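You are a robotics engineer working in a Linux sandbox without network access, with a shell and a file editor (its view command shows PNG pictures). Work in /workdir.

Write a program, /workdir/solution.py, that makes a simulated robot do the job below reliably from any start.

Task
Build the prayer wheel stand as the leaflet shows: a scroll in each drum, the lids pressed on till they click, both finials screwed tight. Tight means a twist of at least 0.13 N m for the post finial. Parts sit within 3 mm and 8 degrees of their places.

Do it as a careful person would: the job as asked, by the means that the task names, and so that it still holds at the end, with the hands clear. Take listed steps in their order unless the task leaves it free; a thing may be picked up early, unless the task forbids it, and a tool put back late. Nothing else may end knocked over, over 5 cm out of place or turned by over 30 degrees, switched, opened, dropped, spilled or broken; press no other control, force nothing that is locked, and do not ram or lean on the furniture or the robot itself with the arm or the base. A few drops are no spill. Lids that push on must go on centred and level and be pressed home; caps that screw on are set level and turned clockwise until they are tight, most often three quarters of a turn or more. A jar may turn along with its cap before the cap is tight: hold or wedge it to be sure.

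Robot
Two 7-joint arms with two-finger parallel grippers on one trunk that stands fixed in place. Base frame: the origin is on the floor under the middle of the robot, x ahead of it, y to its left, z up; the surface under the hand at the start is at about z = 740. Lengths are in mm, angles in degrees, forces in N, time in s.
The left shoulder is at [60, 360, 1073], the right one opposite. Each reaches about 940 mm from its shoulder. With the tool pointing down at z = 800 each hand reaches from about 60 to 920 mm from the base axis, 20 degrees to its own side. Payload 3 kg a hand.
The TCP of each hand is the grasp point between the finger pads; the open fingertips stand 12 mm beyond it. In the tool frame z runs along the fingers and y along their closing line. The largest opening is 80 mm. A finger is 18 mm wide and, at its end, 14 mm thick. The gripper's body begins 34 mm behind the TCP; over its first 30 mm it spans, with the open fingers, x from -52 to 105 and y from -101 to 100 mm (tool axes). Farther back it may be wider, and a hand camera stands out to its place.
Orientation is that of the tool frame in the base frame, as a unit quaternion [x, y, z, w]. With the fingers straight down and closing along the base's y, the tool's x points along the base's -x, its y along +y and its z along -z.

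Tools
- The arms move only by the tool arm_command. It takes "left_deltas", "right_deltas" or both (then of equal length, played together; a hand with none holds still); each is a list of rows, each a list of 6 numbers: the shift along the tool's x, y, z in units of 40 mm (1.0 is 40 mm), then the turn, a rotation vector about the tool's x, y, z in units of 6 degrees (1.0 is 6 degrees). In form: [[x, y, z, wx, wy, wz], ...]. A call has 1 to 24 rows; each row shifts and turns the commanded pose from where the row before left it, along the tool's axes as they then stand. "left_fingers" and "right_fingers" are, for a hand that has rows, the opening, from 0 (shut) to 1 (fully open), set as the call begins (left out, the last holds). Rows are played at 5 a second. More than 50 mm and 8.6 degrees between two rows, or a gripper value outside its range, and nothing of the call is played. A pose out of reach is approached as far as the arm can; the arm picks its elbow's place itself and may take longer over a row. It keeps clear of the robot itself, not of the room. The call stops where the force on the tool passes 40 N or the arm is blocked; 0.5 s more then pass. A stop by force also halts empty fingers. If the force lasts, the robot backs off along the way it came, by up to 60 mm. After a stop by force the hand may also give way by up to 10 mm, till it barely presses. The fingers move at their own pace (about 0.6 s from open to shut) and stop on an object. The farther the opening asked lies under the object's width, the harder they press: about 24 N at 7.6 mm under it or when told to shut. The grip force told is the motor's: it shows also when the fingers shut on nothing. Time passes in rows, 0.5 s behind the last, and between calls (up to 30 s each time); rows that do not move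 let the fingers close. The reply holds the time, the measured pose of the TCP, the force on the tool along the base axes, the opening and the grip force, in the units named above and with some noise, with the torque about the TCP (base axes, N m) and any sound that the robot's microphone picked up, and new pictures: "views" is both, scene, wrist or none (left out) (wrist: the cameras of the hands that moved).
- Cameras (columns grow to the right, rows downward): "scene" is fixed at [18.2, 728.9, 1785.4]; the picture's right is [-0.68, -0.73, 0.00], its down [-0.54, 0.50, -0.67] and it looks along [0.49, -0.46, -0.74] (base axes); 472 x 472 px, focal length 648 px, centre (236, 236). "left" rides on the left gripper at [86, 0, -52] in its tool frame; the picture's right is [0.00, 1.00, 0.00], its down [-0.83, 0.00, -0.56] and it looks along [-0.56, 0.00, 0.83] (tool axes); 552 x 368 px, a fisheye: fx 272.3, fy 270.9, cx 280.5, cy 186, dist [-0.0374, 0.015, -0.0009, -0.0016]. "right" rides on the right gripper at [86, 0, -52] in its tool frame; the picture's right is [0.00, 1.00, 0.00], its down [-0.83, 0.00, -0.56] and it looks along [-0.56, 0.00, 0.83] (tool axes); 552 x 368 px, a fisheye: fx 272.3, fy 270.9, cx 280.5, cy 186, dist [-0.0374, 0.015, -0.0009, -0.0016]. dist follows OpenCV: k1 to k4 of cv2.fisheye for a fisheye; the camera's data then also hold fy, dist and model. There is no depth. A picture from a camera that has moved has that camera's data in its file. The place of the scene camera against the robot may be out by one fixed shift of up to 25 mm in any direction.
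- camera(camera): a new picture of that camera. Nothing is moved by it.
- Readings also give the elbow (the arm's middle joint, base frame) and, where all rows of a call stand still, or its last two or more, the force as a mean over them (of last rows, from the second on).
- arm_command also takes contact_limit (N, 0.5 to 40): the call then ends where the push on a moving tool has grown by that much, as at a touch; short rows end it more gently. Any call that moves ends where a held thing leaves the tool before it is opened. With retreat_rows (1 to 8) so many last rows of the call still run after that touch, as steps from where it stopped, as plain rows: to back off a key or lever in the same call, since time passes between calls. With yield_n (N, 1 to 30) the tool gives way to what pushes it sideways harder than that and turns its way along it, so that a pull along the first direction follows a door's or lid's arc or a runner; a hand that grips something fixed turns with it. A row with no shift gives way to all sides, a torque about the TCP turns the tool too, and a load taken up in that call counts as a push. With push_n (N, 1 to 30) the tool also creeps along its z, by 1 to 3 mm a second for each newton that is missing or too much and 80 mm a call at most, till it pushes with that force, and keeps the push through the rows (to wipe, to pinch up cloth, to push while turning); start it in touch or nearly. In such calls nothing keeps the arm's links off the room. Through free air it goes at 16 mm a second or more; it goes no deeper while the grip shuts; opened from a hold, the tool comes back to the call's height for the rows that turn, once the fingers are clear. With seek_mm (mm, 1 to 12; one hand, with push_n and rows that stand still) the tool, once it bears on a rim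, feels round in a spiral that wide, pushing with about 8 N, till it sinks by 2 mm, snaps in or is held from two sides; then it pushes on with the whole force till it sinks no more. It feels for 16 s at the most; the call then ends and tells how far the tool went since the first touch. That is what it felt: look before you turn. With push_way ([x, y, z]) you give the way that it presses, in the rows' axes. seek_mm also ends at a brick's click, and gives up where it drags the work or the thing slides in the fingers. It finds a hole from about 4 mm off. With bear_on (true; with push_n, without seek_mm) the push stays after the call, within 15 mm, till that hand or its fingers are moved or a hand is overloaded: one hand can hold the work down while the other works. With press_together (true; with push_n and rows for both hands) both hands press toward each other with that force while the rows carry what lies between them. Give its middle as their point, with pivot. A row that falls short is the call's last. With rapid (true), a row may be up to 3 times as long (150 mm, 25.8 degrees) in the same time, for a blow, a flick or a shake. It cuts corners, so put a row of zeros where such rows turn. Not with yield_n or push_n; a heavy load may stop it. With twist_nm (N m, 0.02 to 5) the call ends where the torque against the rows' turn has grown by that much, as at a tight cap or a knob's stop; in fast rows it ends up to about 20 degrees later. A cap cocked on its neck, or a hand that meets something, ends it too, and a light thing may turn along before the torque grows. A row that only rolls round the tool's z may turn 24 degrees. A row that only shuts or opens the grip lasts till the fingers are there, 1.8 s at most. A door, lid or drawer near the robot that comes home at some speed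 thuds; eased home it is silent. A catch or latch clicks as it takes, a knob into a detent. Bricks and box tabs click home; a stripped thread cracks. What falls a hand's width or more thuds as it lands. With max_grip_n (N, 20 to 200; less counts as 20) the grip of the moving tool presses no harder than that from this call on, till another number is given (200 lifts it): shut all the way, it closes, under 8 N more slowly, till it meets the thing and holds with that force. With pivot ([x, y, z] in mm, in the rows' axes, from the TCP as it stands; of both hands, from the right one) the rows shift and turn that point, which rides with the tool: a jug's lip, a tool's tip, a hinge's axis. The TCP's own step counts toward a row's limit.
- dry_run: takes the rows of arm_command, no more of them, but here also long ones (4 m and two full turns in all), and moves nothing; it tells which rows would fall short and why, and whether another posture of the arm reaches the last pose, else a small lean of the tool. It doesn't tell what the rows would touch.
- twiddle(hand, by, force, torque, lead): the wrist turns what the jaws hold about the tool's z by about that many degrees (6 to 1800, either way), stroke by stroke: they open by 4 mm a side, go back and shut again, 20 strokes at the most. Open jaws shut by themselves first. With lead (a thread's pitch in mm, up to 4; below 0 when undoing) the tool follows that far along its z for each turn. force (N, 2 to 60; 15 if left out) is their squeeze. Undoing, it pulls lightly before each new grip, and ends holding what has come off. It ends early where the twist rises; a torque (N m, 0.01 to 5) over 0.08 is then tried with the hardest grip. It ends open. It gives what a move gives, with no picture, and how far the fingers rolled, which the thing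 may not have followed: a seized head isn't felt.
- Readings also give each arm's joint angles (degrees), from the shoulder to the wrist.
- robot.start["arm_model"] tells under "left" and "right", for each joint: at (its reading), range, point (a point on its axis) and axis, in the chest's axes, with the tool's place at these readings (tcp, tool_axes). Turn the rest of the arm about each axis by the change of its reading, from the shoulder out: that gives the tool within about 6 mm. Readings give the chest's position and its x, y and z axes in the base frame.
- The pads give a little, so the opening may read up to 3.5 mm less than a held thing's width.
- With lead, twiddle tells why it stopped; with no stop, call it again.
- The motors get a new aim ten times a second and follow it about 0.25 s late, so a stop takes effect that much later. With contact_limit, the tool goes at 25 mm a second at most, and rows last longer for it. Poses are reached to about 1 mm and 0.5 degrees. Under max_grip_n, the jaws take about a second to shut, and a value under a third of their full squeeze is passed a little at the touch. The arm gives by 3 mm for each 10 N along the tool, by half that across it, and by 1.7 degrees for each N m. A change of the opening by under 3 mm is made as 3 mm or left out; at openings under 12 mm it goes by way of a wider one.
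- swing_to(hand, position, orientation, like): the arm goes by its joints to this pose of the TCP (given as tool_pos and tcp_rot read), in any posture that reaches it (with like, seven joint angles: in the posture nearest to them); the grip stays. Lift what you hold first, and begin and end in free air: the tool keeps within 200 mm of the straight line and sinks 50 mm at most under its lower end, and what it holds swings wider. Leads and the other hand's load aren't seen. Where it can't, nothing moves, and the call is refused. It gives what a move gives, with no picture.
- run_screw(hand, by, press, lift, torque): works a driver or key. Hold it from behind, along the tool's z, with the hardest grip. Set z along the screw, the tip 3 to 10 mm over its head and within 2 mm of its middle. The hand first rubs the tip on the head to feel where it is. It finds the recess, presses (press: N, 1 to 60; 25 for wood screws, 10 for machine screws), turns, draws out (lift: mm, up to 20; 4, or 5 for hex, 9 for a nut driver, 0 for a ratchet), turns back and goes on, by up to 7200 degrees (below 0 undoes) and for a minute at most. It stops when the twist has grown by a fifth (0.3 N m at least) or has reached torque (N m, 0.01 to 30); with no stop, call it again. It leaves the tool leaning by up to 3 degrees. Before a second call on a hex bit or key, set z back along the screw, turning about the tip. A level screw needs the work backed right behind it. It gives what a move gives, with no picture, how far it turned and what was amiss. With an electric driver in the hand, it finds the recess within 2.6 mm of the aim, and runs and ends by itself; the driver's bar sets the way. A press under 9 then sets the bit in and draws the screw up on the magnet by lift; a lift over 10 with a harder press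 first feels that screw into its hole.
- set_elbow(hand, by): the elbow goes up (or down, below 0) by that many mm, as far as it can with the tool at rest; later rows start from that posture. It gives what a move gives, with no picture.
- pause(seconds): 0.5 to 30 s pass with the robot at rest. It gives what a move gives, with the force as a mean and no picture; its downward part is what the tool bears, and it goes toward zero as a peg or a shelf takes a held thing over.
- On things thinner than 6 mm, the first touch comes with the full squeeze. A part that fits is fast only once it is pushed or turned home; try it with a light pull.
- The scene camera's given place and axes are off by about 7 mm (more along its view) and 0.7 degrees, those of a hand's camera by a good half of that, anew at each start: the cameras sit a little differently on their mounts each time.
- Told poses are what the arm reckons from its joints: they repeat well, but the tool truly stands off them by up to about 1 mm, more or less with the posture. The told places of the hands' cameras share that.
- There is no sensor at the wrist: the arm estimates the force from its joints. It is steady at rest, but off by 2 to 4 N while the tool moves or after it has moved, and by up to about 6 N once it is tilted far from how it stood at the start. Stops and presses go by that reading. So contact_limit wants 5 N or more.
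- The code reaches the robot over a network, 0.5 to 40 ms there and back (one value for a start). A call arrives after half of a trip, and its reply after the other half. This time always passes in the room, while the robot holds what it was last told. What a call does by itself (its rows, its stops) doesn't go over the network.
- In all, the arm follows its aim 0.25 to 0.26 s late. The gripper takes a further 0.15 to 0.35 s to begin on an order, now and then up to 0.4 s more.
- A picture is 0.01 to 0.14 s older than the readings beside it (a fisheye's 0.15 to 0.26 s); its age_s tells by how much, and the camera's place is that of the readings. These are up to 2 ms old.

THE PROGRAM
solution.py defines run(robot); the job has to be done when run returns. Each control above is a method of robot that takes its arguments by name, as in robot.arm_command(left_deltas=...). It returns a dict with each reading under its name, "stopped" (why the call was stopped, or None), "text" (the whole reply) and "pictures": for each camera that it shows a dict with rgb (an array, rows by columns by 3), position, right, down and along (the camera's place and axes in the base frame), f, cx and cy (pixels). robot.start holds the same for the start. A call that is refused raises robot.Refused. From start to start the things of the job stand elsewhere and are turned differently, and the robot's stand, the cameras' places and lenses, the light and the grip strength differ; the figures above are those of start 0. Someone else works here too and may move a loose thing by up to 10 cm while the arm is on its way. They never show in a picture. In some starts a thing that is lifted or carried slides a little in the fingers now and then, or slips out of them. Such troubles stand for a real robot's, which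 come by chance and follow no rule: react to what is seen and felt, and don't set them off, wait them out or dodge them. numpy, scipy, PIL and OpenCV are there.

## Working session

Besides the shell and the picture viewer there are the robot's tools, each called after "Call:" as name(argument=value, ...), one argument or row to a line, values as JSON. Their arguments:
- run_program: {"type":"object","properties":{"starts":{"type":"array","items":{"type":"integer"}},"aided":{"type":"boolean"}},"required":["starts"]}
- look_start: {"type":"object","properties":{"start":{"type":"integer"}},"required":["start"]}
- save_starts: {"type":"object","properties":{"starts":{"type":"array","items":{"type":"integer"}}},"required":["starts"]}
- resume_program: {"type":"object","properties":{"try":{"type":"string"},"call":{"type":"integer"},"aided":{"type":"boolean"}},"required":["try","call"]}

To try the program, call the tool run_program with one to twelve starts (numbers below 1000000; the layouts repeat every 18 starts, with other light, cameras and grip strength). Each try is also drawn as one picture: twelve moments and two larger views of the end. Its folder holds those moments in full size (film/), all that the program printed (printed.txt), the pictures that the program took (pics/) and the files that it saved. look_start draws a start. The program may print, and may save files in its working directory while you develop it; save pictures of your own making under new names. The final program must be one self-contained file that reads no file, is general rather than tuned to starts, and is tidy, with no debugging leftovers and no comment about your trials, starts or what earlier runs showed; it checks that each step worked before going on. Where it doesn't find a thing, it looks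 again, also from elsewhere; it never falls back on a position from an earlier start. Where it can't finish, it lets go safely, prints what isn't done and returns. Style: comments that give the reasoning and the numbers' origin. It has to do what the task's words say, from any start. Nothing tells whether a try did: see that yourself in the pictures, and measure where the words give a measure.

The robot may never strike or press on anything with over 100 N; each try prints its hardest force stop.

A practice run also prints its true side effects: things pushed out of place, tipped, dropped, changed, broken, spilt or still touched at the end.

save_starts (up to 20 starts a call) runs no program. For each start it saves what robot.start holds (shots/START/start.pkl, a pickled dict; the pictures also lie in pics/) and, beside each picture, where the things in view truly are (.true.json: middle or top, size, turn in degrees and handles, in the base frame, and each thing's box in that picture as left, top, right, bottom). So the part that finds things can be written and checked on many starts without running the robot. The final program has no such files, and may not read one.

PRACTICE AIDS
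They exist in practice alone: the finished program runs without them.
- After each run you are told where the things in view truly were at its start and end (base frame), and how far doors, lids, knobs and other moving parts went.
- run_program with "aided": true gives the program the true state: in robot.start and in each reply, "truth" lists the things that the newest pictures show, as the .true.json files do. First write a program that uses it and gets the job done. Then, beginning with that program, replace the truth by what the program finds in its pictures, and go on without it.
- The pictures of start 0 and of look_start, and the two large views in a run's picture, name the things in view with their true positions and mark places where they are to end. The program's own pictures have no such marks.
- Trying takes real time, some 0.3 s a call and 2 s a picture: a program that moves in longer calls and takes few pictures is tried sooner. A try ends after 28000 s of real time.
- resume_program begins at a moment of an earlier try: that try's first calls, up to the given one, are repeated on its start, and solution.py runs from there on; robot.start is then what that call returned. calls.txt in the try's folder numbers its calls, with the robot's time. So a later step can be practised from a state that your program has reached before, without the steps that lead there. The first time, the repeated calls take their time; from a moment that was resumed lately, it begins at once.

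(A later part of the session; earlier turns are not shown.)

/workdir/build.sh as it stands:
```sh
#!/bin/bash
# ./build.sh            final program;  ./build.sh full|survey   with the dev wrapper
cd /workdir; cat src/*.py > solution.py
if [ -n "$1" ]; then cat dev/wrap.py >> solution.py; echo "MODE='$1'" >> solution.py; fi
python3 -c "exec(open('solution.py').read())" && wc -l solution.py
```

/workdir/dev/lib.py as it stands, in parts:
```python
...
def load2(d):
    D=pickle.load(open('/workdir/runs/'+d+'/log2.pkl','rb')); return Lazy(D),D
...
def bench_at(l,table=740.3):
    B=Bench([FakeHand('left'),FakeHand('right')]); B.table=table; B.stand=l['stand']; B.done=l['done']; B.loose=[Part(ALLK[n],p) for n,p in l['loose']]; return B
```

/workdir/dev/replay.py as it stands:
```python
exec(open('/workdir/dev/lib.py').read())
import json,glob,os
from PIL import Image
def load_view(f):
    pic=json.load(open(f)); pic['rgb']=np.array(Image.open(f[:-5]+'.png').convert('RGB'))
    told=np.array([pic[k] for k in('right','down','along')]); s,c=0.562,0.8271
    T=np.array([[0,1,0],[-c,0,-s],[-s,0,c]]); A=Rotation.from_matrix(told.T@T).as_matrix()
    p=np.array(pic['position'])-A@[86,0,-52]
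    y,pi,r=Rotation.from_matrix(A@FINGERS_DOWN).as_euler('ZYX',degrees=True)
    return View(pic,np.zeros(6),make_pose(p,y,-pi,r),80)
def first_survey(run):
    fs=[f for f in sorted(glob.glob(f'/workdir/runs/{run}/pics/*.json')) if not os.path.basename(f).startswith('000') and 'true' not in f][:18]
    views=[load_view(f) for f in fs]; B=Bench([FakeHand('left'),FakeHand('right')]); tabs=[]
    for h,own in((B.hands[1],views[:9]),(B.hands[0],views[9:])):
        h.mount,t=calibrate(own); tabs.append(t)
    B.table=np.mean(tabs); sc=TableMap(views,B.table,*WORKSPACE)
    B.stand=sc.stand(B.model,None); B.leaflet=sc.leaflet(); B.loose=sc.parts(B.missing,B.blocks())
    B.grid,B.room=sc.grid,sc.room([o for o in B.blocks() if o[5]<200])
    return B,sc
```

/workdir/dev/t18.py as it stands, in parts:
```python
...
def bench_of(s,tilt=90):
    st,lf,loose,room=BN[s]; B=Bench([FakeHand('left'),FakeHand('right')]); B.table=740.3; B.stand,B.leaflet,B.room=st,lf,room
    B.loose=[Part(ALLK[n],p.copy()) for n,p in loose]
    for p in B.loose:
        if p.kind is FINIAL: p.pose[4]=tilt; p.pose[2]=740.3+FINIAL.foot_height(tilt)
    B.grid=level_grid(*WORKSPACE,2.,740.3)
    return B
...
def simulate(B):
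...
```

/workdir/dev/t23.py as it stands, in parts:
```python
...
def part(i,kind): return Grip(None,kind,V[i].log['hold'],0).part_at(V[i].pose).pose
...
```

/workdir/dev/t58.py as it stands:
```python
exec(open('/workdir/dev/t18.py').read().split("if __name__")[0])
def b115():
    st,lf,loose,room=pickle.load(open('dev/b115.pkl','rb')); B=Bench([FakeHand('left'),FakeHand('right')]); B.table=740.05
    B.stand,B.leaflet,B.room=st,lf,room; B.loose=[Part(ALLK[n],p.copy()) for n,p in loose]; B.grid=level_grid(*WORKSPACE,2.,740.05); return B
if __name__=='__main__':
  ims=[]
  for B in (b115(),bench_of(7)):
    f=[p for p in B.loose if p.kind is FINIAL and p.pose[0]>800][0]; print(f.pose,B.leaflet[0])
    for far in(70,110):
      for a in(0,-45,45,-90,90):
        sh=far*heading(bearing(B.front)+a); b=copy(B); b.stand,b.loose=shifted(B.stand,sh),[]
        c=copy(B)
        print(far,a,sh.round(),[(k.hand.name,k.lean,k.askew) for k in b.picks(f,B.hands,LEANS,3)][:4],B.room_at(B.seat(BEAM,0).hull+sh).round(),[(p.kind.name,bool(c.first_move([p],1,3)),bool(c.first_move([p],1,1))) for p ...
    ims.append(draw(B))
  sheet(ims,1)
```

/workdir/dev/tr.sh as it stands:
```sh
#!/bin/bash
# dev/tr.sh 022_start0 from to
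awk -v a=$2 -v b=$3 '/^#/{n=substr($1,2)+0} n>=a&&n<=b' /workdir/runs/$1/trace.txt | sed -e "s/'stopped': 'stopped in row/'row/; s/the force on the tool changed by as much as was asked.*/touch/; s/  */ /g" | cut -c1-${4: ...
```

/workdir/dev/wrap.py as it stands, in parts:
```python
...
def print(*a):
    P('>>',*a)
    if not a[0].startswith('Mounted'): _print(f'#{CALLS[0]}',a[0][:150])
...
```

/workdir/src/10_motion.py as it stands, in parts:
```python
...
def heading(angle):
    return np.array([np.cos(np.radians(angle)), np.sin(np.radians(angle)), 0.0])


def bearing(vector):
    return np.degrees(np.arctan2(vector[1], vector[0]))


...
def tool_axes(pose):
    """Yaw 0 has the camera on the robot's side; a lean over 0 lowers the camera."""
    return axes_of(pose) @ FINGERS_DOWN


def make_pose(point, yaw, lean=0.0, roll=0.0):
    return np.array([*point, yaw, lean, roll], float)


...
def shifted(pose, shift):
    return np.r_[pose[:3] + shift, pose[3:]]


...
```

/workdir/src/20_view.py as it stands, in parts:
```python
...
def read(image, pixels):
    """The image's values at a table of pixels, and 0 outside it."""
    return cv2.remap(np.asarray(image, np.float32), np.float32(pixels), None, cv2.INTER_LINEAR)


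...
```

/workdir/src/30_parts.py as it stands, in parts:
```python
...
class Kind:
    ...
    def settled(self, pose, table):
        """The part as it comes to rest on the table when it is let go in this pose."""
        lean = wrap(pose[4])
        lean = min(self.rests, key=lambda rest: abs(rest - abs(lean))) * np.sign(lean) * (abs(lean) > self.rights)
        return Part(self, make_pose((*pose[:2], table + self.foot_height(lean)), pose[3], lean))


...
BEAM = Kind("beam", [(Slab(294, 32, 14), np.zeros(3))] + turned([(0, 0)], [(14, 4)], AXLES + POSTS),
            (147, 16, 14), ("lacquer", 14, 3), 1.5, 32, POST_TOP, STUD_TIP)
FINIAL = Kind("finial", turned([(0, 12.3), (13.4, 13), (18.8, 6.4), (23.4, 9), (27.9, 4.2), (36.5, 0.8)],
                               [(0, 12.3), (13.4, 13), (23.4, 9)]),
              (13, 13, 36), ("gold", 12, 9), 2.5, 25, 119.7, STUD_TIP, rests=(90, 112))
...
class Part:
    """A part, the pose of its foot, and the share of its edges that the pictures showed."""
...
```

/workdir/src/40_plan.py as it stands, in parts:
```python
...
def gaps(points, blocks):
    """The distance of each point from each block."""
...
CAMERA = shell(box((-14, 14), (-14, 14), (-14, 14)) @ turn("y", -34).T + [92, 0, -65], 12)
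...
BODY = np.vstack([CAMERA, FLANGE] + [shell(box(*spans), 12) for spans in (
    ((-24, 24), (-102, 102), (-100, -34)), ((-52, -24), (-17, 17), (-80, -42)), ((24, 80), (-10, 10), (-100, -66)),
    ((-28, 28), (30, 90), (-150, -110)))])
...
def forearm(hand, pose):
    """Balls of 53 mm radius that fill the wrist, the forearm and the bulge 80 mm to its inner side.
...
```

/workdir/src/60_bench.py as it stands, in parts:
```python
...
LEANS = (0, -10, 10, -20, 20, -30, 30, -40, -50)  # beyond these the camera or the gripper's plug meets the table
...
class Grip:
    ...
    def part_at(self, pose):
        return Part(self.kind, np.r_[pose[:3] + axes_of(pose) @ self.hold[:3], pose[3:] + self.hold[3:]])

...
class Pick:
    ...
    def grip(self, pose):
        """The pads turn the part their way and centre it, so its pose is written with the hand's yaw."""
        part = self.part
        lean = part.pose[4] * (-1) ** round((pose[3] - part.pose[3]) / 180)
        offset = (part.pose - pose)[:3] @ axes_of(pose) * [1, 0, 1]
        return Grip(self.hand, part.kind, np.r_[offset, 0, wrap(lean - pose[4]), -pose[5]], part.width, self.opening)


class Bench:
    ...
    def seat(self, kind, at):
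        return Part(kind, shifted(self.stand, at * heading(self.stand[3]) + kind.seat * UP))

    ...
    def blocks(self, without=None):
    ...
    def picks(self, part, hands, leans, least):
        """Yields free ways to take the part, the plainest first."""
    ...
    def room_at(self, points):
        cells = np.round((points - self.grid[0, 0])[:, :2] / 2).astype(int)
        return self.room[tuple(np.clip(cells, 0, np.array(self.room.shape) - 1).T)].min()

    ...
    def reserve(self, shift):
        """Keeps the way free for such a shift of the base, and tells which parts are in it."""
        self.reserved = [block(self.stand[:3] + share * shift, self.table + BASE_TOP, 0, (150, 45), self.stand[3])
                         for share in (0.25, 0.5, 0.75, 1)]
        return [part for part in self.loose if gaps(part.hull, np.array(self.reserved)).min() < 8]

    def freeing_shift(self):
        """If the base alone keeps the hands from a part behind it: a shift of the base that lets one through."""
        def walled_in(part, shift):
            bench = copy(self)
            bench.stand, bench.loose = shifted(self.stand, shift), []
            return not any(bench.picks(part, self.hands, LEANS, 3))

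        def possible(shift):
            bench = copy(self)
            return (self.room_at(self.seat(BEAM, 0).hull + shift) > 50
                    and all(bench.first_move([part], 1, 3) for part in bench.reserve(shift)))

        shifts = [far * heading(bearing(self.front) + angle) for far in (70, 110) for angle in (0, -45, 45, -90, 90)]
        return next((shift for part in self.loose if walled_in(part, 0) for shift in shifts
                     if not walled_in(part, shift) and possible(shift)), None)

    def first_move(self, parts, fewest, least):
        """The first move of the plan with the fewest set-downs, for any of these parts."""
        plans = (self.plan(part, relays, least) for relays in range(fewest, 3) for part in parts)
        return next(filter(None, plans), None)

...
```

```bash
cd /workdir && cat dev/ed.py && python3 - <<'EOF'
import sys; sys.path.insert(0,'dev')
from ed import *
f='src/60_bench.py'
s=open(f).read()
a=s.index("    def freeing_shift"); b=s.index("    def first_move")
s=s[:a]+'''    def freeing_shift(self):
        """If the base alone keeps the hands from a part behind it: a shift of the base that lets one through.

        The part will be measured a little differently next time, so a shift with room to spare comes first."""
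        def walled_in(part, shift, least):
            bench = copy(self)
            bench.stand, bench.loose = shifted(self.stand, shift), []
            return not any(bench.picks(part, self.hands, LEANS, least))

        def possible(shift):
            bench = copy(self)
            return (self.room_at(self.seat(BEAM, 0).hull + shift) > 50
                    and all(bench.first_move([part], 1, 3) for part in bench.reserve(shift)))

        shifts = [far * heading(bearing(self.front) + angle)
                  for far in (70, 110, 150, 190) for angle in (0, -45, 45, -90, 90)]
        return next((shift for part in self.loose if walled_in(part, 0, 3) for least, shift in product((6, 3), shifts)
                     if not walled_in(part, shift, least) and possible(shift)), None)

'''+s[b:]
open(f,'w').write(s)
EOF
cat > dev/mc.py <<'EOF'
# planner Monte Carlo: python3 dev/mc.py "layouts" repeats moved(0/1) seed
exec(open('/workdir/dev/t58.py').read().rsplit("if __name__",1)[0])
def noisy(B,rng):
    B.stand=B.stand+np.r_[rng.normal(0,.7,2),0,rng.normal(0,.1),0,0]
    d=np.r_[rng.choice([-4,-2,0,2]),rng.normal(0,6),np.zeros(6)]; B.leaflet=[b+d for b in B.leaflet]
    for p in B.loose: p.pose=p.pose+np.r_[rng.normal(0,.8,2),0,rng.normal(0,2.5 if p.kind is FINIAL else .1),0,0]
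def meddle(B,rng):
    for _ in range(200):
        p=B.loose[rng.integers(len(B.loose))]; q=Part(p.kind,shifted(p.pose,rng.uniform(30,100)*heading(rng.uniform(0,360))))
        if B.room_at(q.hull)>20 and gaps(q.hull,np.array(B.blocks(p))).min()>8 and min(np.linalg.norm((q.middle-h.shoulder)[:2]) for h in B.hands)<880:
            old=p.pose; p.pose=q.pose; return f'{p.kind.name} {old[:2].round()}->{q.pose[:2].round()}'
def do_shift(B):
    t=time.time(); sh=B.freeing_shift()
    if sh is None: return ''
    txt=f'SHIFT{sh[:2].round()}({time.time()-t:.0f}s)'
    for _ in range(12):
        if not (m:=B.first_move(B.reserve(sh),1,3)): break
        k,pose=m; B.loose.remove(k.part); p=k.part.kind.settled(k.grip(k.pose).part_at(pose).pose,B.table); B.loose.append(p); txt+=f' {p.kind.name}>{p.pose[:2].round()}'
    if B.reserve(sh): B.reserved=[]; return txt+' FAIL no room'
    B.stand=shifted(B.stand,sh); B.reserved=[]; return txt
def case(s,seed,moved):
    rng=np.random.default_rng([s,seed]); B=b115() if s==115 else bench_of(s,rng.choice([90,112])); noisy(B,rng)
    return B,(meddle(B,rng) if moved else '')
if __name__=='__main__':
  for r in range(int(sys.argv[2])):
    for s in eval(sys.argv[1]):
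        seed=int(sys.argv[4])+r; B,m=case(s,seed,int(sys.argv[3])); sh=do_shift(B)
        try: o,t,tt=simulate(B)
        except Trouble as e: o,t,tt=['FAIL '+str(e)],0,0
        print(s,seed,m,sh,f'{t:.1f}s/{tt:.0f}s',' '.join(x for x in o if x[4:] not in('L','R')),flush=True)
EOF
(OMP_NUM_THREADS=1 python3 dev/mc.py "[7]" 6 0 0 > dev/a.txt 2>&1 &) ; OMP_NUM_THREADS=1 python3 dev/mc.py "[115]" 6 0 0; sleep 10; cat dev/a.txt
```

```text
def sub(f,a,b):
    s=open(f).read(); assert s.count(a)==1,(f,a,s.count(a)); open(f,'w').write(s.replace(a,b))
def between(f,a,b,new):
    s=open(f).read(); assert s.count(a)==1,(f,a,s.count(a)); i=s.index(a); j=s.index(b,i) if b else len(s); open(f,'w').write(s[:i]+new+s[j:])
115 0  SHIFT[  0. 190.](7s) red drum>[650. 370.] scroll>[650. 520.] 3.3s/29s rin:{scr}L[4]>(750,50)L rin:R>(720,-20)L rin:R-20>(720,-20)L blu:L-10>(770,610)L lid:R>(730,-20)L fin:R+30>(690,30)L fin:L-40~55[6]>(720,0)L+20>(730,40)L
115 1  SHIFT[  1. 190.](7s) red drum>[650. 370.] scroll>[650. 520.] 3.3s/27s rin:{scr}L[3]>(750,50)L rin:R>(720,-10)L rin:R-20>(720,-10)L blu:L-10>(770,610)L lid:R>(730,-20)L fin:R+30>(690,40)L fin:L-40~55>(720,0)L+20>(730,40)L
115 2  SHIFT[  0. 190.](7s) red drum>[650. 370.] scroll>[660. 530.] 2.8s/26s rin:{scr}L-10>(750,50)L rin:R>(720,-10)L rin:R-20>(720,-10)L blu:L-10>(770,610)L lid:R>(730,-20)L fin:R+30>(690,30)L fin:L-40~55>(720,0)L+20>(730,40)L
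115 3  SHIFT[ -0. 150.](5s) red drum>[660. 560.] 22.8s/56s rin:{scr}L[4]>(750,20)L rin:R>(650,-90)L rin:R-20>(800,-90)R-10>(680,-80)L blu:L-10>(780,630)L lid:R>(640,-140)L bea:L-10>(680,0)L fin:R+30>(680,-20)L fin:R-40~70[5]>(780,-30)L+30>(720,0)L
115 4  SHIFT[  0. 150.](5s) red drum>[650. 370.] 28.1s/61s rin:{scr}L[3]>(750,20)L rin:R>(650,-90)L rin:R-20>(800,-90)R-10>(680,-80)L blu:L-10>(690,570)L lid:R>(720,40)L bea:L-10>(680,0)L fin:R+30>(690,0)L fin:R-40~70[6]>(780,-30)L+30>(720,0)L
115 5  SHIFT[  0. 190.](5s) red drum>[650. 290.] scroll>[660. 530.] 3.2s/24s rin:{scr}L[4]>(750,50)L rin:R>(720,-20)L rin:R-20>(720,-20)L blu:L-10>(770,610)L lid:R>(730,-20)L fin:R+30>(690,40)L fin:L-40~60[6]>(720,0)L+20>(730,40)L
7 0  SHIFT[  0. 150.](6s) red drum>[660. 560.] 22.0s/48s rin:{scr}L-10>(750,20){fin}R-40~70[4]>(730,-60)L rin:R>(650,-90)L rin:R-20>(840,-130)R-10[4]>(650,-90)L blu:L-10>(780,620)L lid:R>(630,-130)L bea:L-10>(690,20)L fin:R+30>(650,10)L fin:R+30>(710,-20)L
7 1  SHIFT[  0. 190.](7s) red drum>[650. 290.] scroll>[660. 530.] 8.2s/32s rin:{scr}L-10>(750,50)L rin:R>(720,-10)L rin:R-20>(720,-10)L blu:L-10>(770,610)L lid:R>(740,10)L fin:R+30>(690,30)L fin:L-40~55[6]>(700,-30)L+30>(720,40)L
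7 2  SHIFT[ -0. 190.](7s) red drum>[650. 370.] scroll>[660. 530.] 3.2s/25s rin:{scr}L[3]>(750,50)L rin:R>(720,-10)L rin:R-20>(720,-10)L blu:L-10>(770,610)L lid:R>(740,10)L fin:R+30>(690,30)L fin:L-40~60[5]>(720,0)L+20>(730,40)L
7 3  SHIFT[  0. 150.](5s) red drum>[650. 370.] 33.3s/61s rin:{scr}L-10>(750,20){fin}R-40~70[3]>(810,-80)L rin:R>(650,-90)L rin:R-20>(840,-160)R-10>(650,-90)L blu:L-10>(700,570)L lid:R>(640,-140)L bea:L-10>(680,0)L fin:R+30>(690,10)L fin:L+30[5]>(740,10)L
7 4  SHIFT[  0. 150.](5s) red drum>[650. 370.] 31.1s/60s rin:{scr}L-10>(750,20){fin}R-40~70[4]>(810,-80)L rin:R>(650,-90)L rin:R-20>(840,-160)R-10>(650,-90)L blu:L-10>(700,570)L lid:R>(640,-140)L bea:L-10>(680,0)L fin:R+30>(690,0)L fin:L+30[5]>(730,0)L
```

```bash
cd /workdir && cat dev/a.txt | tail -1; (OMP_NUM_THREADS=1 timeout 3000 python3 dev/mc.py "range(18)" 5 1 100 > dev/a.txt 2>&1 &) ; OMP_NUM_THREADS=1 timeout 3000 python3 dev/mc.py "range(18)" 5 1 200 > dev/b.txt 2>&1; sleep 60; wc -l dev/a.txt dev/b.txt; grep -h -E "FAIL|LOOP|SHIFT|Error" dev/a.txt dev/b.txt | cut -c1-420
```

```text
7 4  SHIFT[  0. 150.](5s) red drum>[650. 370.] 31.1s/60s rin:{scr}L-10>(750,20){fin}R-40~70[4]>(810,-80)L rin:R>(650,-90)L rin:R-20>(840,-160)R-10>(650,-90)L blu:L-10>(700,570)L lid:R>(640,-140)L bea:L-10>(680,0)L fin:R+30>(690,0)L fin:L+30[5]>(730,0)L
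Still running in the background as job /tmp/bash_jobs.1000/8f358c6eb2dd (pid 4899).
```

View /workdir/start0/pics/000_scene.png

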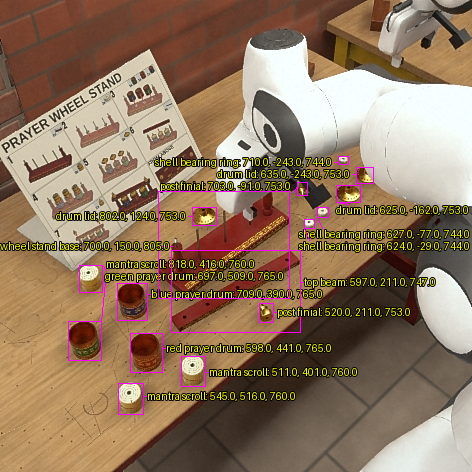

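```bash
cd /workdir && wc -l dev/a.txt dev/b.txt; grep -a -h -E "FAIL|LOOP|Error" dev/a.txt dev/b.txt | cut -c1-420
```

```text
   61 dev/a.txt
   61 dev/b.txt
  122 total
```

```bash
cd /workdir && wc -l dev/a.txt dev/b.txt; grep -a -h -E "FAIL|LOOP|Error|SHIFT" dev/a.txt dev/b.txt | cut -c1-330; echo; grep -a -h -E "\[[012]\]" dev/a.txt dev/b.txt | cut -c1-300
```

```text
   90 dev/a.txt
   90 dev/b.txt
  180 total
7 100 finial [850.  22.]->[833. 104.] SHIFT[  1. 190.](8s) red drum>[650. 370.] scroll>[660. 530.] 19.1s/44s rin:{scr}L-10>(740,60)L rin:R>(720,-10)L rin:R-20>(780,-70)R>(720,-10)L blu:L-10>(770,610)L lid:R-10>(750,30)L fin:R+30>(690,30)L fin:L-20~80>(720,50)L+30>(710,40)L
7 101 blue drum [853. 343.]->[807. 377.] SHIFT[ -0. 150.](5s) blue drum>[690. 570.] red drum>[650. 380.] 7.2s/30s rin:{scr}L-10>(750,20){fin}R-40~70[3]>(800,-120)L rin:R>(650,-90)L rin:R-20>(870,-190)R-20>(650,-90)L lid:R>(650,-120)L bea:L-10>(680,0)L fin:R+30>(690,0)L fin:R+30>(720,0)L
7 102 scroll [706. 441.]->[687. 401.] SHIFT[  0. 190.](4s) red drum>[650. 530.] scroll>[650. 380.] 2.4s/26s rin:{scr}L-10>(760,60)L rin:R>(730,-10)L rin:R-20>(730,-10)L blu:L-10>(760,610)L lid:R-10>(730,70)L fin:R+30>(690,30)L fin:L-40~60[5]>(720,0)L+20>(730,40)L
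7 103 scroll [705. 441.]->[751. 356.] SHIFT[  1. 150.](3s) red drum>[650. 490.] scroll>[660. 290.] 42.7s/59s rin:{scr}L[3]>(750,20){fin}R-40~70[4]>(810,-80)L rin:R>(650,-90)L rin:R-20>(830,-200)R-10>(650,-90)L blu:L-10>(730,600)L lid:R>(640,-140)L bea:L-10>(680,0)L fin:R+30>(690,0)L fin:L+30[6]>(720,0)L
13 103 finial [848. 308.]->[892. 331.]  7.6s/40s rin:R-10>(670,-80)L rin:R>(800,-160)R>(670,-80)L blu:L-10>(690,480)L scr:L-10>(800,500)L lid:R-40>(630,-130)L bea:L-10>(610,110)L fin:L>(710,0)L+30>(700,0)L fin:FAIL[array([892., 331.])]
7 104 ring [ 863. -208.]->[ 920. -212.] SHIFT[ -0. 150.](8s) red drum>[660. 560.] 2.9s/21s rin:{scr}L-10>(750,20){fin}R-40~75[3]>(810,-80)L rin:R>(650,-90)L rin:R-40[3]>(870,-170)R-20>(650,-90)L blu:L-10>(780,620)L lid:R>(640,-140)L bea:L-10>(690,10)L fin:R+30>(690,10)L fin:L+30[6]>(730,10)L
7 200 finial [850.  20.]->[818.   8.] SHIFT[  0. 110.](5s) red drum>[650. 380.] 2.9s/30s rin:{scr}L-10>(700,560)L rin:R>(650,-90)L rin:R-20>(720,20)L blu:L-10>(780,410)L lid:R>(650,-110)L bea:L-10>(680,-40)L fin:R+30>(680,-50)L fin:R+30~35>(800,-30)R+30>(710,-40)L
7 201 scroll [793. 485.]->[755. 518.] SHIFT[ -0. 150.](11s) red drum>[650. 370.] 42.9s/64s rin:{scr}L-10>(750,20){fin}R-40~70[3]>(810,-80)L rin:R>(650,-90)L rin:R-20>(830,-200)R-10>(650,-90)L blu:L-10>(650,590)L lid:R>(640,-140)L bea:L-10>(680,0)L fin:R+30>(690,0)L fin:L+30[6]>(720,0)L
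7 202 lid [ 744. -184.]->[ 679. -201.] SHIFT[  0. 150.](4s) red drum>[660. 560.] 2.0s/20s rin:{scr}L-10>(750,20){fin}R-40~75[4]>(830,-100)L rin:R>(720,-30)L rin:R+20>(720,-30)L blu:L-10>(780,620)L lid:R>(630,-130)L bea:L-10>(680,0)L fin:R+30>(690,0)L fin:R+30>(710,-20)L
7 203 ring [569. 145.]->[589.  68.] SHIFT[  0. 150.](5s) red drum>[650. 560.] 19.0s/39s rin:{scr}L-10>(750,20){fin}R-40~70[4]>(730,-60)L rin:R>(650,-90)L rin:R-20>(830,-120)R-10>(650,-90)L blu:L-10>(780,610)L lid:R>(630,-130)L bea:L-10>(690,20)L fin:R+30>(660,20)L fin:R+30>(710,-20)L
7 204 scroll [793. 486.]->[840. 460.] SHIFT[  0. 150.](4s) red drum>[660. 290.] 2.8s/21s rin:{scr}L-10>(760,550){fin}L-40~60[5]>(650,540)L rin:R>(730,0)L rin:R-20>(740,40)L blu:L-10>(650,380)L scr:L[3] lid:R>(730,-10)L bea:L-10>(680,0)L fin:R+30>(690,0)L fin:L+30>(660,490)L
```

```bash
cd /workdir && ./build.sh full
```

```text
1675 solution.py
```

Call:
run_program(
  starts=[43,61,79],
  aided=true,
)

```text
start 43: the program ran to its end; ended at 1381 s after 553 calls; force stops 0; side effects: none; picture: runs/036_start43/film.png
truly, at the start (base frame, mm): shell bearing ring middle [568.0, 145.0, 744.0], turned 24.0 degrees; blue prayer drum middle [852.0, 343.0, 765.0], turned 128.0 degrees; mantra scroll middle [706.0, 441.0, 760.0], turned 19.0 degrees; shell bearing ring middle [811.0, -200.0, 744.0], turned 91.0 degrees; red prayer drum middle [703.0, 309.0, 765.0], turned -92.0 degrees; mantra scroll middle [793.0, 485.0, 760.0], turned -125.0 degrees; shell bearing ring middle [863.0, -208.0, 744.0], turned 47.0 degrees; green prayer drum middle [583.0, 324.0, 765.0], turned 46.0 degrees; mantra scroll middle [839.0, 255.0, 760.0], turned 85.0 degrees; top beam middle [643.0, 97.0, 747.0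], turned 97.0 degrees; drum lid middle [580.0, -217.0, 753.0], turned -155.0 degrees; drum lid middle [569.0, -121.0, 753.0], turned 130.0 degrees; drum lid middle [744.0, -183.0, 753.0], turned -16.0 degrees; post finial middle [851.0, 3.0, 753.0], turned -73.0 degrees; post finial middle [607.0, -328.0, 753.0], turned -149.0 degrees; wheel stand base middle [750.0, 100.0, 805.0], turned -90.0 degrees
truly, at the end (base frame, mm): blue prayer drum middle [752.0, 316.0, 796.0], turned 174.0 degrees; red prayer drum middle [752.0, 244.0, 796.0], turned -148.0 degrees; green prayer drum middle [753.0, 172.0, 796.0], turned 1.0 degrees; top beam middle [751.0, 243.0, 853.0], turned -90.0 degrees; drum lid middle [752.0, 316.0, 829.0], turned -21.0 degrees; drum lid middle [752.0, 244.0, 829.0], turned 121.0 degrees; drum lid middle [753.0, 172.0, 829.0], turned -21.0 degrees; post finial middle [752.0, 119.0, 878.0], turned -102.0 degrees; post finial middle [751.0, 369.0, 878.0], turned 128.0 degrees; wheel stand base middle [751.0, 244.0, 805.0], turned -90.0 degrees; leaflet middle [1025.0, 154.0, 873.0], turned -91.0 degrees
#553 The stand is built.

start 61: the program ran to its end; ended at 1680 s after 679 calls; force stops 0; side effects: none; picture: runs/036_start61/film.png
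truly, at the start (base frame, mm): shell bearing ring middle [568.0, 145.0, 744.0], turned 24.0 degrees; blue prayer drum middle [852.0, 343.0, 765.0], turned 128.0 degrees; mantra scroll middle [706.0, 441.0, 760.0], turned 19.0 degrees; shell bearing ring middle [811.0, -200.0, 744.0], turned 91.0 degrees; red prayer drum middle [703.0, 309.0, 765.0], turned -92.0 degrees; mantra scroll middle [793.0, 485.0, 760.0], turned -125.0 degrees; shell bearing ring middle [863.0, -208.0, 744.0], turned 47.0 degrees; green prayer drum middle [583.0, 324.0, 765.0], turned 46.0 degrees; mantra scroll middle [839.0, 255.0, 760.0], turned 85.0 degrees; top beam middle [643.0, 97.0, 747.0], turned 97.0 degrees; drum lid middle [580.0, -217.0, 753.0], turned -155.0 degrees; drum lid middle [569.0, -121.0, 753.0], turned 130.0 degrees; drum lid middle [744.0, -183.0, 753.0], turned -16.0 degrees; post finial middle [851.0, 3.0, 753.0], turned -73.0 degrees; post finial middle [607.0, -328.0, 753.0], turned -149.0 degrees; wheel stand base middle [750.0, 100.0, 805.0], turned -90.0 degrees
truly, at the end (base frame, mm): blue prayer drum middle [753.0, 317.0, 796.0], turned 176.0 degrees; red prayer drum middle [753.0, 244.0, 796.0], turned -146.0 degrees; green prayer drum middle [753.0, 172.0, 796.0], turned 1.0 degrees; top beam middle [753.0, 245.0, 853.0], turned 90.0 degrees; drum lid middle [753.0, 244.0, 829.0], turned -23.0 degrees; drum lid middle [753.0, 317.0, 829.0], turned 119.0 degrees; drum lid middle [753.0, 172.0, 829.0], turned -21.0 degrees; post finial middle [752.0, 120.0, 878.0], turned 161.0 degrees; post finial middle [751.0, 370.0, 878.0], turned 150.0 degrees; wheel stand base middle [752.0, 245.0, 805.0], turned -90.0 degrees
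#112 Trouble with the ring: the left hand was stopped: stopped in row 5 (left hand): the held thing left the tool; the commanded pose is now the measured o
#457 Trouble with the lid: the left hand was stopped: stopped in row 3 (left hand): the held thing left the tool; the commanded pose is now the measured on
#679 The stand is built.

start 79: the program ran to its end; ended at 1465 s after 587 calls; force stops 1, the hardest at 40 N; side effects: none; picture: runs/036_start79/film.png
truly, at the start (base frame, mm): shell bearing ring middle [568.0, 146.0, 744.0], turned 24.0 degrees; blue prayer drum middle [852.0, 343.0, 765.0], turned 128.0 degrees; mantra scroll middle [706.0, 441.0, 760.0], turned 19.0 degrees; shell bearing ring middle [811.0, -200.0, 744.0], turned 91.0 degrees; red prayer drum middle [703.0, 309.0, 765.0], turned -92.0 degrees; mantra scroll middle [793.0, 485.0, 760.0], turned -125.0 degrees; shell bearing ring middle [864.0, -207.0, 744.0], turned 47.0 degrees; green prayer drum middle [583.0, 324.0, 765.0], turned 46.0 degrees; mantra scroll middle [839.0, 255.0, 760.0], turned 85.0 degrees; top beam middle [643.0, 97.0, 747.0], turned 97.0 degrees; drum lid middle [580.0, -217.0, 753.0], turned -155.0 degrees; drum lid middle [569.0, -121.0, 753.0], turned 130.0 degrees; drum lid middle [744.0, -183.0, 753.0], turned -16.0 degrees; post finial middle [851.0, 3.0, 753.0], turned -73.0 degrees; post finial middle [607.0, -328.0, 753.0], turned -149.0 degrees; wheel stand base middle [750.0, 100.0, 805.0], turned -90.0 degrees
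truly, at the end (base frame, mm): blue prayer drum middle [751.0, 360.0, 796.0], turned -170.0 degrees; red prayer drum middle [754.0, 288.0, 796.0], turned -145.0 degrees; green prayer drum middle [756.0, 216.0, 796.0], turned 4.0 degrees; top beam middle [754.0, 289.0, 853.0], turned 92.0 degrees; drum lid middle [751.0, 360.0, 829.0], turned -20.0 degrees; drum lid middle [754.0, 288.0, 829.0], turned 123.0 degrees; drum lid middle [756.0, 216.0, 829.0], turned -31.0 degrees; post finial middle [758.0, 163.0, 878.0], turned 139.0 degrees; post finial middle [748.0, 413.0, 878.0], turned 144.0 degrees; wheel stand base middle [753.0, 288.0, 805.0], turned -88.0 degrees
#587 The stand is built.
```

```bash
cd /workdir && ./build.sh; cat dev/sum.sh; dev/sum.sh runs/036* | cut -c1-230 | head -90
```

```text
1538 solution.py
#!/bin/bash
# notable events of runs
for r in "$@"; do echo "== $r"; grep "seek\|FALLEN\|DROP\|UPSIDE\|SEARCH\|SHIFT\|swing_to\|SLID\|NOT\|Trouble\|left the tool\|UNDO\|real\|NONE\|limit at" $r/trace.txt | sed "s/'stopped': 'stopped in //; s/the commanded pose.*//; s/  */ /g" | cut -c1-170; done
== runs/036_start43
#38 SHIFT BASE [0.1 150.0 0.0]
#61 swing_to {'hand': 'left', 'position': [600.0, 600.0, 980.0], 'like': [-24, 15, 0, 117, 0, 48, -24], 'orientation': [0.0, 1.0, 0.0, 0.0]} [599.6 600.4 980.2] F [-0.6 0
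#120 measure pic 39 NONE share 0.15 cov 0.00 d [-1.7 8.6 0.0 6.5] true-est [-1.6 75.0 -2.8]
#121 SEARCH [850.3 2.1 752.8]
#128 NOT TAKEN op 80.1 miss [-93.0 -43.7 146.8 -245.2] j [21 51 5 66 -4 63 72]
#164 swing_to {'hand': 'left', 'position': [600.0, 600.0, 980.0], 'like': [-24, 15, 0, 117, 0, 48, -24], 'orientation': [0.0, 1.0, 0.0, 0.0]} [599.5 600.0 980.1] F [-0.3 
#485 swing_to {'hand': 'right', 'position': [600.0, -600.0, 980.0], 'like': [-24, 15, 0, 117, 0, 48, -24], 'orientation': [0.0, 1.0, 0.0, 0.0]} [599.7 -599.9 980.1] F [1.
#540 arm_command {'push_n': 6, 'seek_mm': 4} [753.2 120.1 880.1] F [-0.9 -3.4 3.2] op 25.2 {row 6 (left hand): it sank and bears again, or is held from two sides; 
#553 real 2381 s; pics 126
== runs/036_start61
#41 SHIFT BASE [-0.1 150.0 0.0]
#64 swing_to {'hand': 'left', 'position': [600.0, 600.0, 980.0], 'like': [-24, 15, 0, 117, 0, 48, -24], 'orientation': [0.0, 1.0, 0.0, 0.0]} [599.6 600.5 979.9] F [1.7 -0
#112 arm_command {} [839.2 254.1 895.5] F [0.1 -1.4 0.4] op 0.0 {row 5 (left hand): the held thing left the tool; 
#112 >> Trouble with the ring: the left hand was stopped: stopped in row 5 (left hand): the held thing left the tool; 
#171 swing_to {'hand': 'left', 'position': [600.0, 600.0, 980.0], 'like': [-24, 15, 0, 117, 0, 48, -24], 'orientation': [0.0, 1.0, 0.0, 0.0]} [600.0 600.1 980.1] F [1.8 -
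#257 measure pic 71 NONE share 0.18 cov 0.00 d [7.8 3.3 0.0 0.0] true-est [-23.1 -99.8 -0.6]
#258 SEARCH [670.3 -119.6 744.6]
#265 NOT TAKEN op 80.0 miss [-12.6 9.6 131.2 251.5] j [42 51 -6 68 5 61 68]
#398 held true-est [-0.2 0.5 0.5] SLID [-0.3 0.2 -3.9 0.0 -0.4 0.0]
#457 arm_command {} [580.2 -217.6 830.1] F [1.3 0.3 0.0] op 0.0 {row 3 (left hand): the held thing left the tool; 
#457 >> Trouble with the lid: the left hand was stopped: stopped in row 3 (left hand): the held thing left the tool; 
#524 swing_to {'hand': 'left', 'position': [600.0, 600.0, 980.0], 'like': [-24, 15, 0, 117, 0, 48, -24], 'orientation': [0.0, 1.0, 0.0, 0.0]} [600.0 600.6 980.1] F [0.5 0
#607 swing_to {'hand': 'right', 'position': [600.0, -600.0, 980.0], 'like': [-24, 15, 0, 117, 0, 48, -24], 'orientation': [0.0, 1.0, 0.0, 0.0]} [599.8 -600.4 980.4] F [-0
#667 arm_command {'push_n': 6, 'seek_mm': 4} [753.7 120.0 879.5] F [-0.2 0.8 0.3] op 24.5 {row 6 (left hand): it sank and bears again, or is held from two sides; 
#679 real 2792 s; pics 166
== runs/036_start79
#38 SHIFT BASE [-0.2 190.0 0.0]
#73 swing_to {'hand': 'left', 'position': [600.0, 600.0, 980.0], 'like': [-24, 15, 0, 117, 0, 48, -24], 'orientation': [0.0, 1.0, 0.0, 0.0]} [599.8 599.7 980.1] F [-1.5 -
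#144 swing_to {'hand': 'left', 'position': [600.0, 600.0, 980.0], 'like': [-24, 15, 0, 117, 0, 48, -24], 'orientation': [0.0, 1.0, 0.0, 0.0]} [600.0 600.4 979.9] F [0.0 -
#342 measure pic 88 NONE share 0.39 cov 0.69 d [-2.1 -1.3 0.0 0.2] true-est [-4.6 -8.3 2.4]
#343 SEARCH [857.7 12.5 750.6]
#350 NOT TAKEN op 79.7 miss [-92.0 41.2 146.6 250.7] j [20 51 6 65 -5 64 71]
#449 arm_command {'contact_limit': 7} [751.0 292.8 860.3] F [0.8 -0.3 1.6] op 31.9 {row 6 (left hand): the force on the tool passed its limit at 40 N (the readings are fr
#470 swing_to {'hand': 'right', 'position': [600.0, -600.0, 980.0], 'like': [-24, 15, 0, 117, 0, 48, -24], 'orientation': [0.0, 1.0, 0.0, 0.0]} [600.2 -599.7 979.8] F [0.
#501 SEARCH [851.3 3.6 753.2]
#510 NOT TAKEN op 79.9 miss [-93.0 40.6 145.9 249.9] j [26 51 -4 66 3 64 68]
#532 measure pic 124 NONE share 0.49 cov 0.78 d [5.6 7.8 0.0 -1.4] true-est [9.9 -10.4 -0.2]
#533 SEARCH [782.5 9.2 753.2]
#540 NOT TAKEN op 79.9 miss [-32.0 14.4 130.9 -177.2] j [10 57 27 63 -24 65 -140]
#575 arm_command {'push_n': 6, 'seek_mm': 4} [757.7 163.1 880.4] F [1.5 -7.1 1.5] op 25.0 {row 6 (left hand): it sank and bears again, or is held from two sides; 
#587 real 2572 s; pics 134
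```

View /workdir/runs/036_start79/film.png

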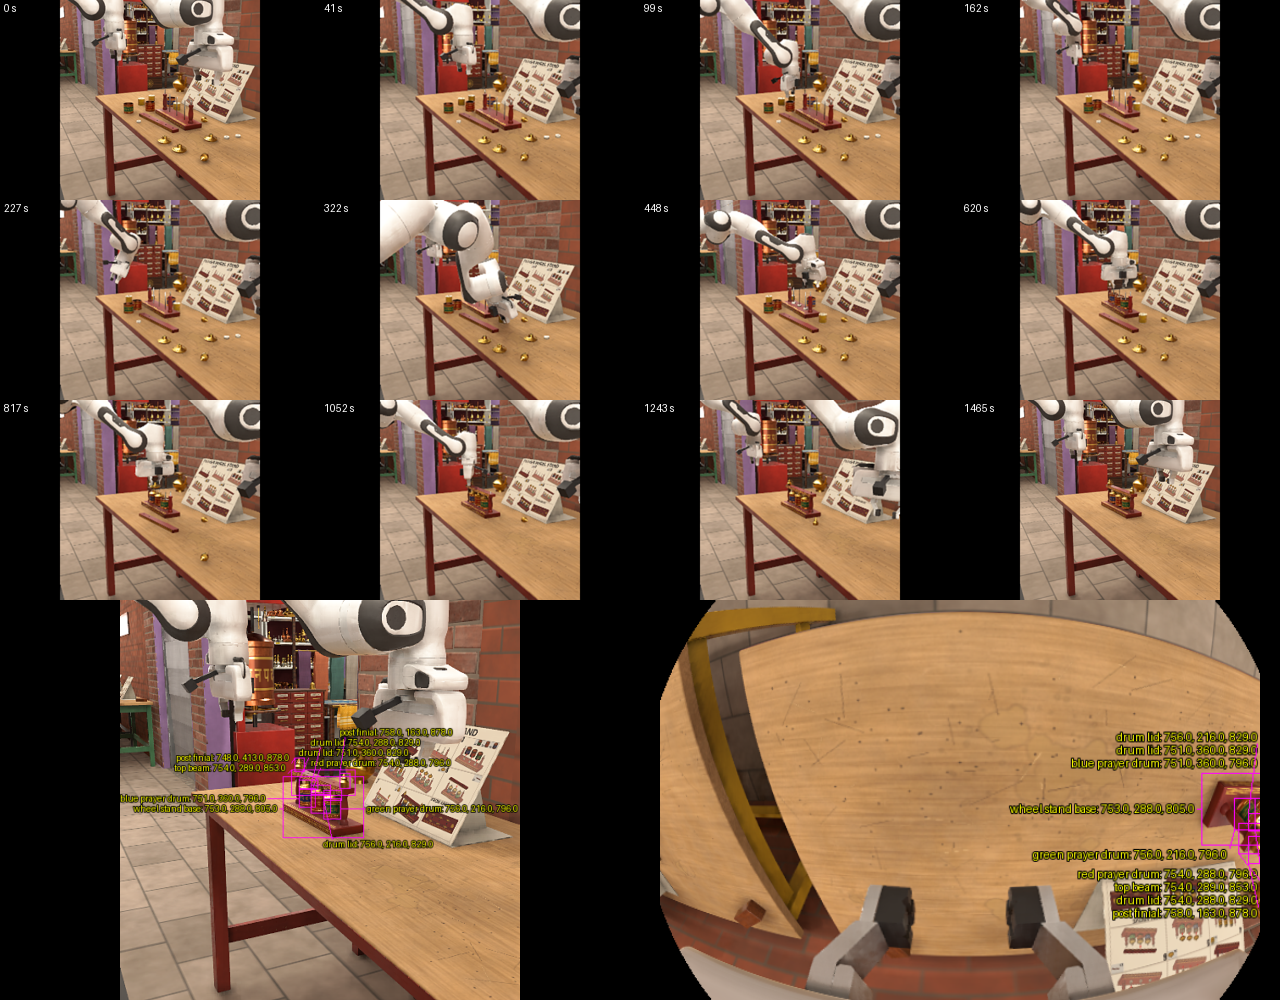

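```bash
cd /workdir && dev/tr.sh 036_start79 436 458 | cut -c1-330; dev/tr.sh 036_start79 494 503 | cut -c1-260
```

```text
#437 measure pic 108 ok share 0.98 cov 1.00 d [-0.1 0.8 0.0 -0.0] true-est [-0.2 -0.7 -0.2]
#440 taken op 31.9 miss [-0.3 0.0 0.5 -0.1] j [5 46 20 103 -25 35 -43]
#441 hold [-0.1 0.1 -13.8 0.3 0.0 0.2] change [-0.2 0.1 0.2 0.3 0.0 0.0]
 (watch_grip share 0.88 d[-0.1 -0.0 -0.1 0.0 0.1] pic 110)
#444 held true-est [0.1 -0.9 0.0] 
 (locate_stand share 0.62 d[-0.3 0.4 0.0 -0.1 0.0] pic 110)
 (locate_stand share 0.62 d[-0.3 0.4 0.0 -0.1 0.0] pic 110)
#444 stand [750.63 292.54 740.20 -89.79] change [-0.3 0.4 0.0 -0.1] [[751.0, 292.0, 805.0]]
 (watch_grip share 0.90 d[0.1 -0.0 0.0 0.0 0.1] pic 111)
#447 held true-est [0.4 -0.4 -0.2] 
 (locate_stand share 0.63 d[0.1 -0.3 0.0 0.2 0.0] pic 111)
 (locate_stand share 0.57 d[0.2 -0.2 0.0 0.1 0.0] pic 111)
#447 stand [750.76 292.23 740.20 -89.63] change [0.1 -0.3 0.0 0.2] [[751.0, 292.0, 805.0]]
#449 arm_command {'contact_limit': 7} [751.0 292.8 860.3] F [0.8 -0.3 1.6] op 31.9 {'row 6 (left hand): the force on the tool passed its limit at 40 N (the readings are from after the ', 'stops so far
#449 threaded: off seat [0.2 0.7 0.6 -0.3] F [0.8, -0.3, 1.6]
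 (locate_stand share 0.61 d[1.9 0.2 0.0 -0.1 0.0] pic 112)
 (locate_stand share 0.61 d[1.9 0.1 0.0 -0.1 0.0] pic 112)
#453 stand [752.71 292.40 740.20 -89.75] change [1.9 0.2 0.0 -0.1] [[751.0, 292.0, 805.0]]
#453 measure pic 112 ok share 0.73 cov 0.98 d [-1.9 -0.1 0.1 -0.3] true-est [0.2 -0.3 0.0]
#453 seated
#453 >> Mounted the beam.
#453 take finial [622.9 -318.9 753.2 30.6 90.0] right [31 30] t 798
#457 measure pic 113 ok share 0.84 cov 0.92 d [-0.2 0.6 0.0 1.2] true-est [-0.5 -0.3 -0.2]
#498 measure pic 119 ok share 0.82 cov 1.00 d [0.3 0.2 0.0 -0.4] true-est [-0.3 -0.6 -0.2]
#500 arm_command {'contact_limit': 7} [855.4 3.5 777.9] F [-0.7 0.6 1.1] op 52.9 {'row 10 (left hand): the arm was blocked (hand on something outside); the commanded pose is now the ', 'hardest press 
#501 SEARCH [851.3 3.6 753.2]
```

```bash
cd /workdir && grep -E "^#(49[0-9]|50[0-9]|51[0-9]|52[0-9]) " runs/036_start79/trace.txt | cut -c1-520; grep -n "blocked" runs/03[0-9]*/trace.txt | cut -c1-330; cat dev/show.py | head -20
```

```text
#493    stand [750.09 291.93 740.20 -88.89] change [-2.5 -0.5 0.0 0.2] [[748.0, 291.0, 805.0]]
#493    measure pic 118 ok share 0.82 cov 1.00 d [-2.0 -0.9 -0.2 0.0] true-est [0.3 0.0 0.3]
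#493    seated
#493  >> Mounted the finial.
#493  take finial [849.3 21.3 753.2 95.9 90.0] left [-204 -40]  t 1106
#498    measure pic 119 ok share 0.82 cov 1.00 d [0.3 0.2 0.0 -0.4] true-est [-0.3 -0.6 -0.2]
#500      arm_command {'contact_limit': 7} [855.4 3.5 777.9] F [-0.7 0.6 1.1] op 52.9 {'stopped': 'stopped in row 10 (left hand): the arm was blocked (hand on something outside); the commanded pose is now the ', 'hardest press of base, trunk or arm so far': '45 N', 'stops so far': '2, the hardest at 40 N'}
#501  SEARCH [851.3 3.6 753.2]
#510    near: [('finial', '[849 21 753 96 90 0]')] missing []
#510    NOT TAKEN op 79.9 miss [-93.0 40.6 145.9 249.9] j [26 51 -4 66 3 64 68]
#510  take finial [849.3 21.4 753.2 96.2 90.0] right [206 -40]  t 904
#516    measure pic 123 ok share 0.83 cov 1.00 d [-0.1 -1.0 0.0 -0.8] true-est [0.1 0.6 -0.2]
#519    taken op 37.1 miss [-0.3 -0.2 0.3 -0.2] j [8 85 30 47 -57 16 -154]
#524    set down [792.3 9.9 757.0 181.1 -40.0 0.0] as [800.5 9.5 753.2 181.2 -90.0]
#524  take finial [800.5 9.5 753.2 181.2 -90.0] left [1 30]  t 1149
runs/036_start79/trace.txt:359:#500      arm_command {'contact_limit': 7} [855.4 3.5 777.9] F [-0.7 0.6 1.1] op 52.9 {'stopped': 'stopped in row 10 (left hand): the arm was blocked (hand on something outside); the commanded pose is now the ', 'hardest press of base, trunk or arm so far': '45 N', 'stops so far': '2, the hardest a
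exec(open('/workdir/dev/lib.py').read())
# show.py run i j k ... : pictures with the believed stand, held part and loose parts drawn in
def drawn(v,scale=1.45):
    im=np.clip(cv2.resize(v.rgb,None,fx=scale,fy=scale,interpolation=cv2.INTER_CUBIC),0,255).astype(np.uint8); l=v.log
    if l['stand'] is not None and DRAW:
        B=bench_at(l); held=[]
        if l['hold'] is not None: held=[Grip(None,ALLK[l['kind']] if 'kind' in l else STEPS[B.done][0],l['hold'],0,0).part_at(v.pose)]
        for m,p,sc,c in [(STAND,B.stand,solids(B.mounted+B.loose+held),(0,255,255))]+[(q.kind.model,q.pose,(),(0,255,0)) for q in held+B.loose]:
            pts,_=visible_edges(v,m,p,sc)
            for x in (v.project(pts) if len(pts) else []): cv2.circle(im,tuple(np.int32(((x+.5)*scale-.5)*16)),13,c,-1,cv2.LINE_AA,4)
    cv2.putText(im,f"{l['call']} {l['tag']}",(5,20),0,0.6,(255,255,255),2); return im
DRAW=not os.environ.get('NODRAW')
if __name__=='__main__':
    ims=[]
    for a in sys.argv[1:]:
        if 'start' in a: V,D=load2(a)
        else: ims.append(drawn(V[int(a)],1.45 if len(sys.argv)<8 else 1))
    sheet(ims,2 if len(sys.argv)<8 else 3)
```

```bash
cd /workdir && grep -E "^#5[3-9][0-9] +stand" runs/036_start79/trace.txt | cut -c1-200; cat > dev/t61.py <<'EOF'
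exec(open('/workdir/dev/t58.py').read().rsplit("if __name__",1)[0])
V,D=load2('036_start79'); l=V.log[119]; B=bench_at(l); B.leaflet=b115().leaflet
print(l['pose'],[k for k in l],[ (t['name'],t['centre'],t.get('size'),t.get('turn')) for i in (119,120,121,122) for t in V.log[i]['truth'] if t['name'] in('leaflet','wheel stand base')])
h=B.hands[0]; pose=make_pose((855.4,3.5,777.9),-204,-40); bl=np.array(B.blocks(B.loose[0]))
A=tool_axes(pose)
for n,P,r in(('camera',pose[:3]+CAMERA@A.T,0),('body',pose[:3]+BODY[len(CAMERA):]@A.T,0),('arm',np.array(list(forearm(h,pose))),53)):
    g=gaps(P,bl)-r
    for j in np.argsort(g.min(0))[:3]: i=g[:,j].argmin(); print(n,round(g[i,j],1),P[i].round(),((P[i]-pose[:3])@A).round(),bl[j].round())
EOF
python3 dev/t61.py; NODRAW=1 python3 dev/show.py 036_start79 119 120
```

```text
#569    stand [753.73 289.69 740.20 -89.28] change [3.6 -2.2 0.0 -0.4] [[750.0, 290.0, 805.0]]
#572    stand [751.74 290.24 740.20 -88.88] change [-2.0 0.5 0.0 0.4] [[750.0, 290.0, 805.0]]
#584    stand [754.54 288.19 740.20 -87.51] change [2.8 -2.1 0.0 1.4] [[753.0, 288.0, 805.0]]
[ 849.4     4.9   806.8  -204.32  -39.95    0.01] ['call', 'tag', 'hand', 'pic', 'pose', 'opening', 'truth', 'mount', 'done', 'stand', 'hold', 'kind', 'loose'] [('leaflet', [1025.0, 155.0, 873.0], [420.0, 193.0, 265.0], None), ('wheel stand base', [750.0, 290.0, 805.0], [300.0, 90.0, 130.0], None), ('wheel stand base', [750.0, 290.0, 805.0], [300.0, 90.0, 130.0], None), ('wheel stand base', [750.0, 290.0, 805.0], [300.0, 90.0, 130.0], None)]
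camera 71.0 [901.  -2. 874.] [ 96. -14. -46.] [973. 152.   1.  -0.   5. 222.   0. 834.]
camera 71.8 [901.  -2. 874.] [ 96. -14. -46.] [983. 151.   1.  -0.   5. 222.   0. 853.]
camera 76.4 [901.  -2. 874.] [ 96. -14. -46.] [963. 152.   1.  -0.   5. 222.   0. 815.]
body 54.1 [817. 120. 839.] [ -24.  -91. -100.] [750. 292.   0.  -1. 147.  16.   0. 860.]
body 56.2 [894.  98. 819.] [  24. -102.  -34.] [953. 153.   1.  -0.   5. 222.   0. 796.]
body 58.7 [894.  98. 819.] [  24. -102.  -34.] [943. 153.   1.  -0.   5. 222.   0. 778.]
arm 36.3 [673.  86. 880.] [ -88.   -1. -207.] [750. 292.   0.  -1. 147.  16.   0. 860.]
arm 55.2 [673.  86. 880.] [ -88.   -1. -207.] [753. 167.   1.   0.   0.   0.  11. 846.]
arm 58.3 [703.  72. 908.] [ -44.   -1. -207.] [753. 167.   1.   0.   0.   0.   3. 870.]
```

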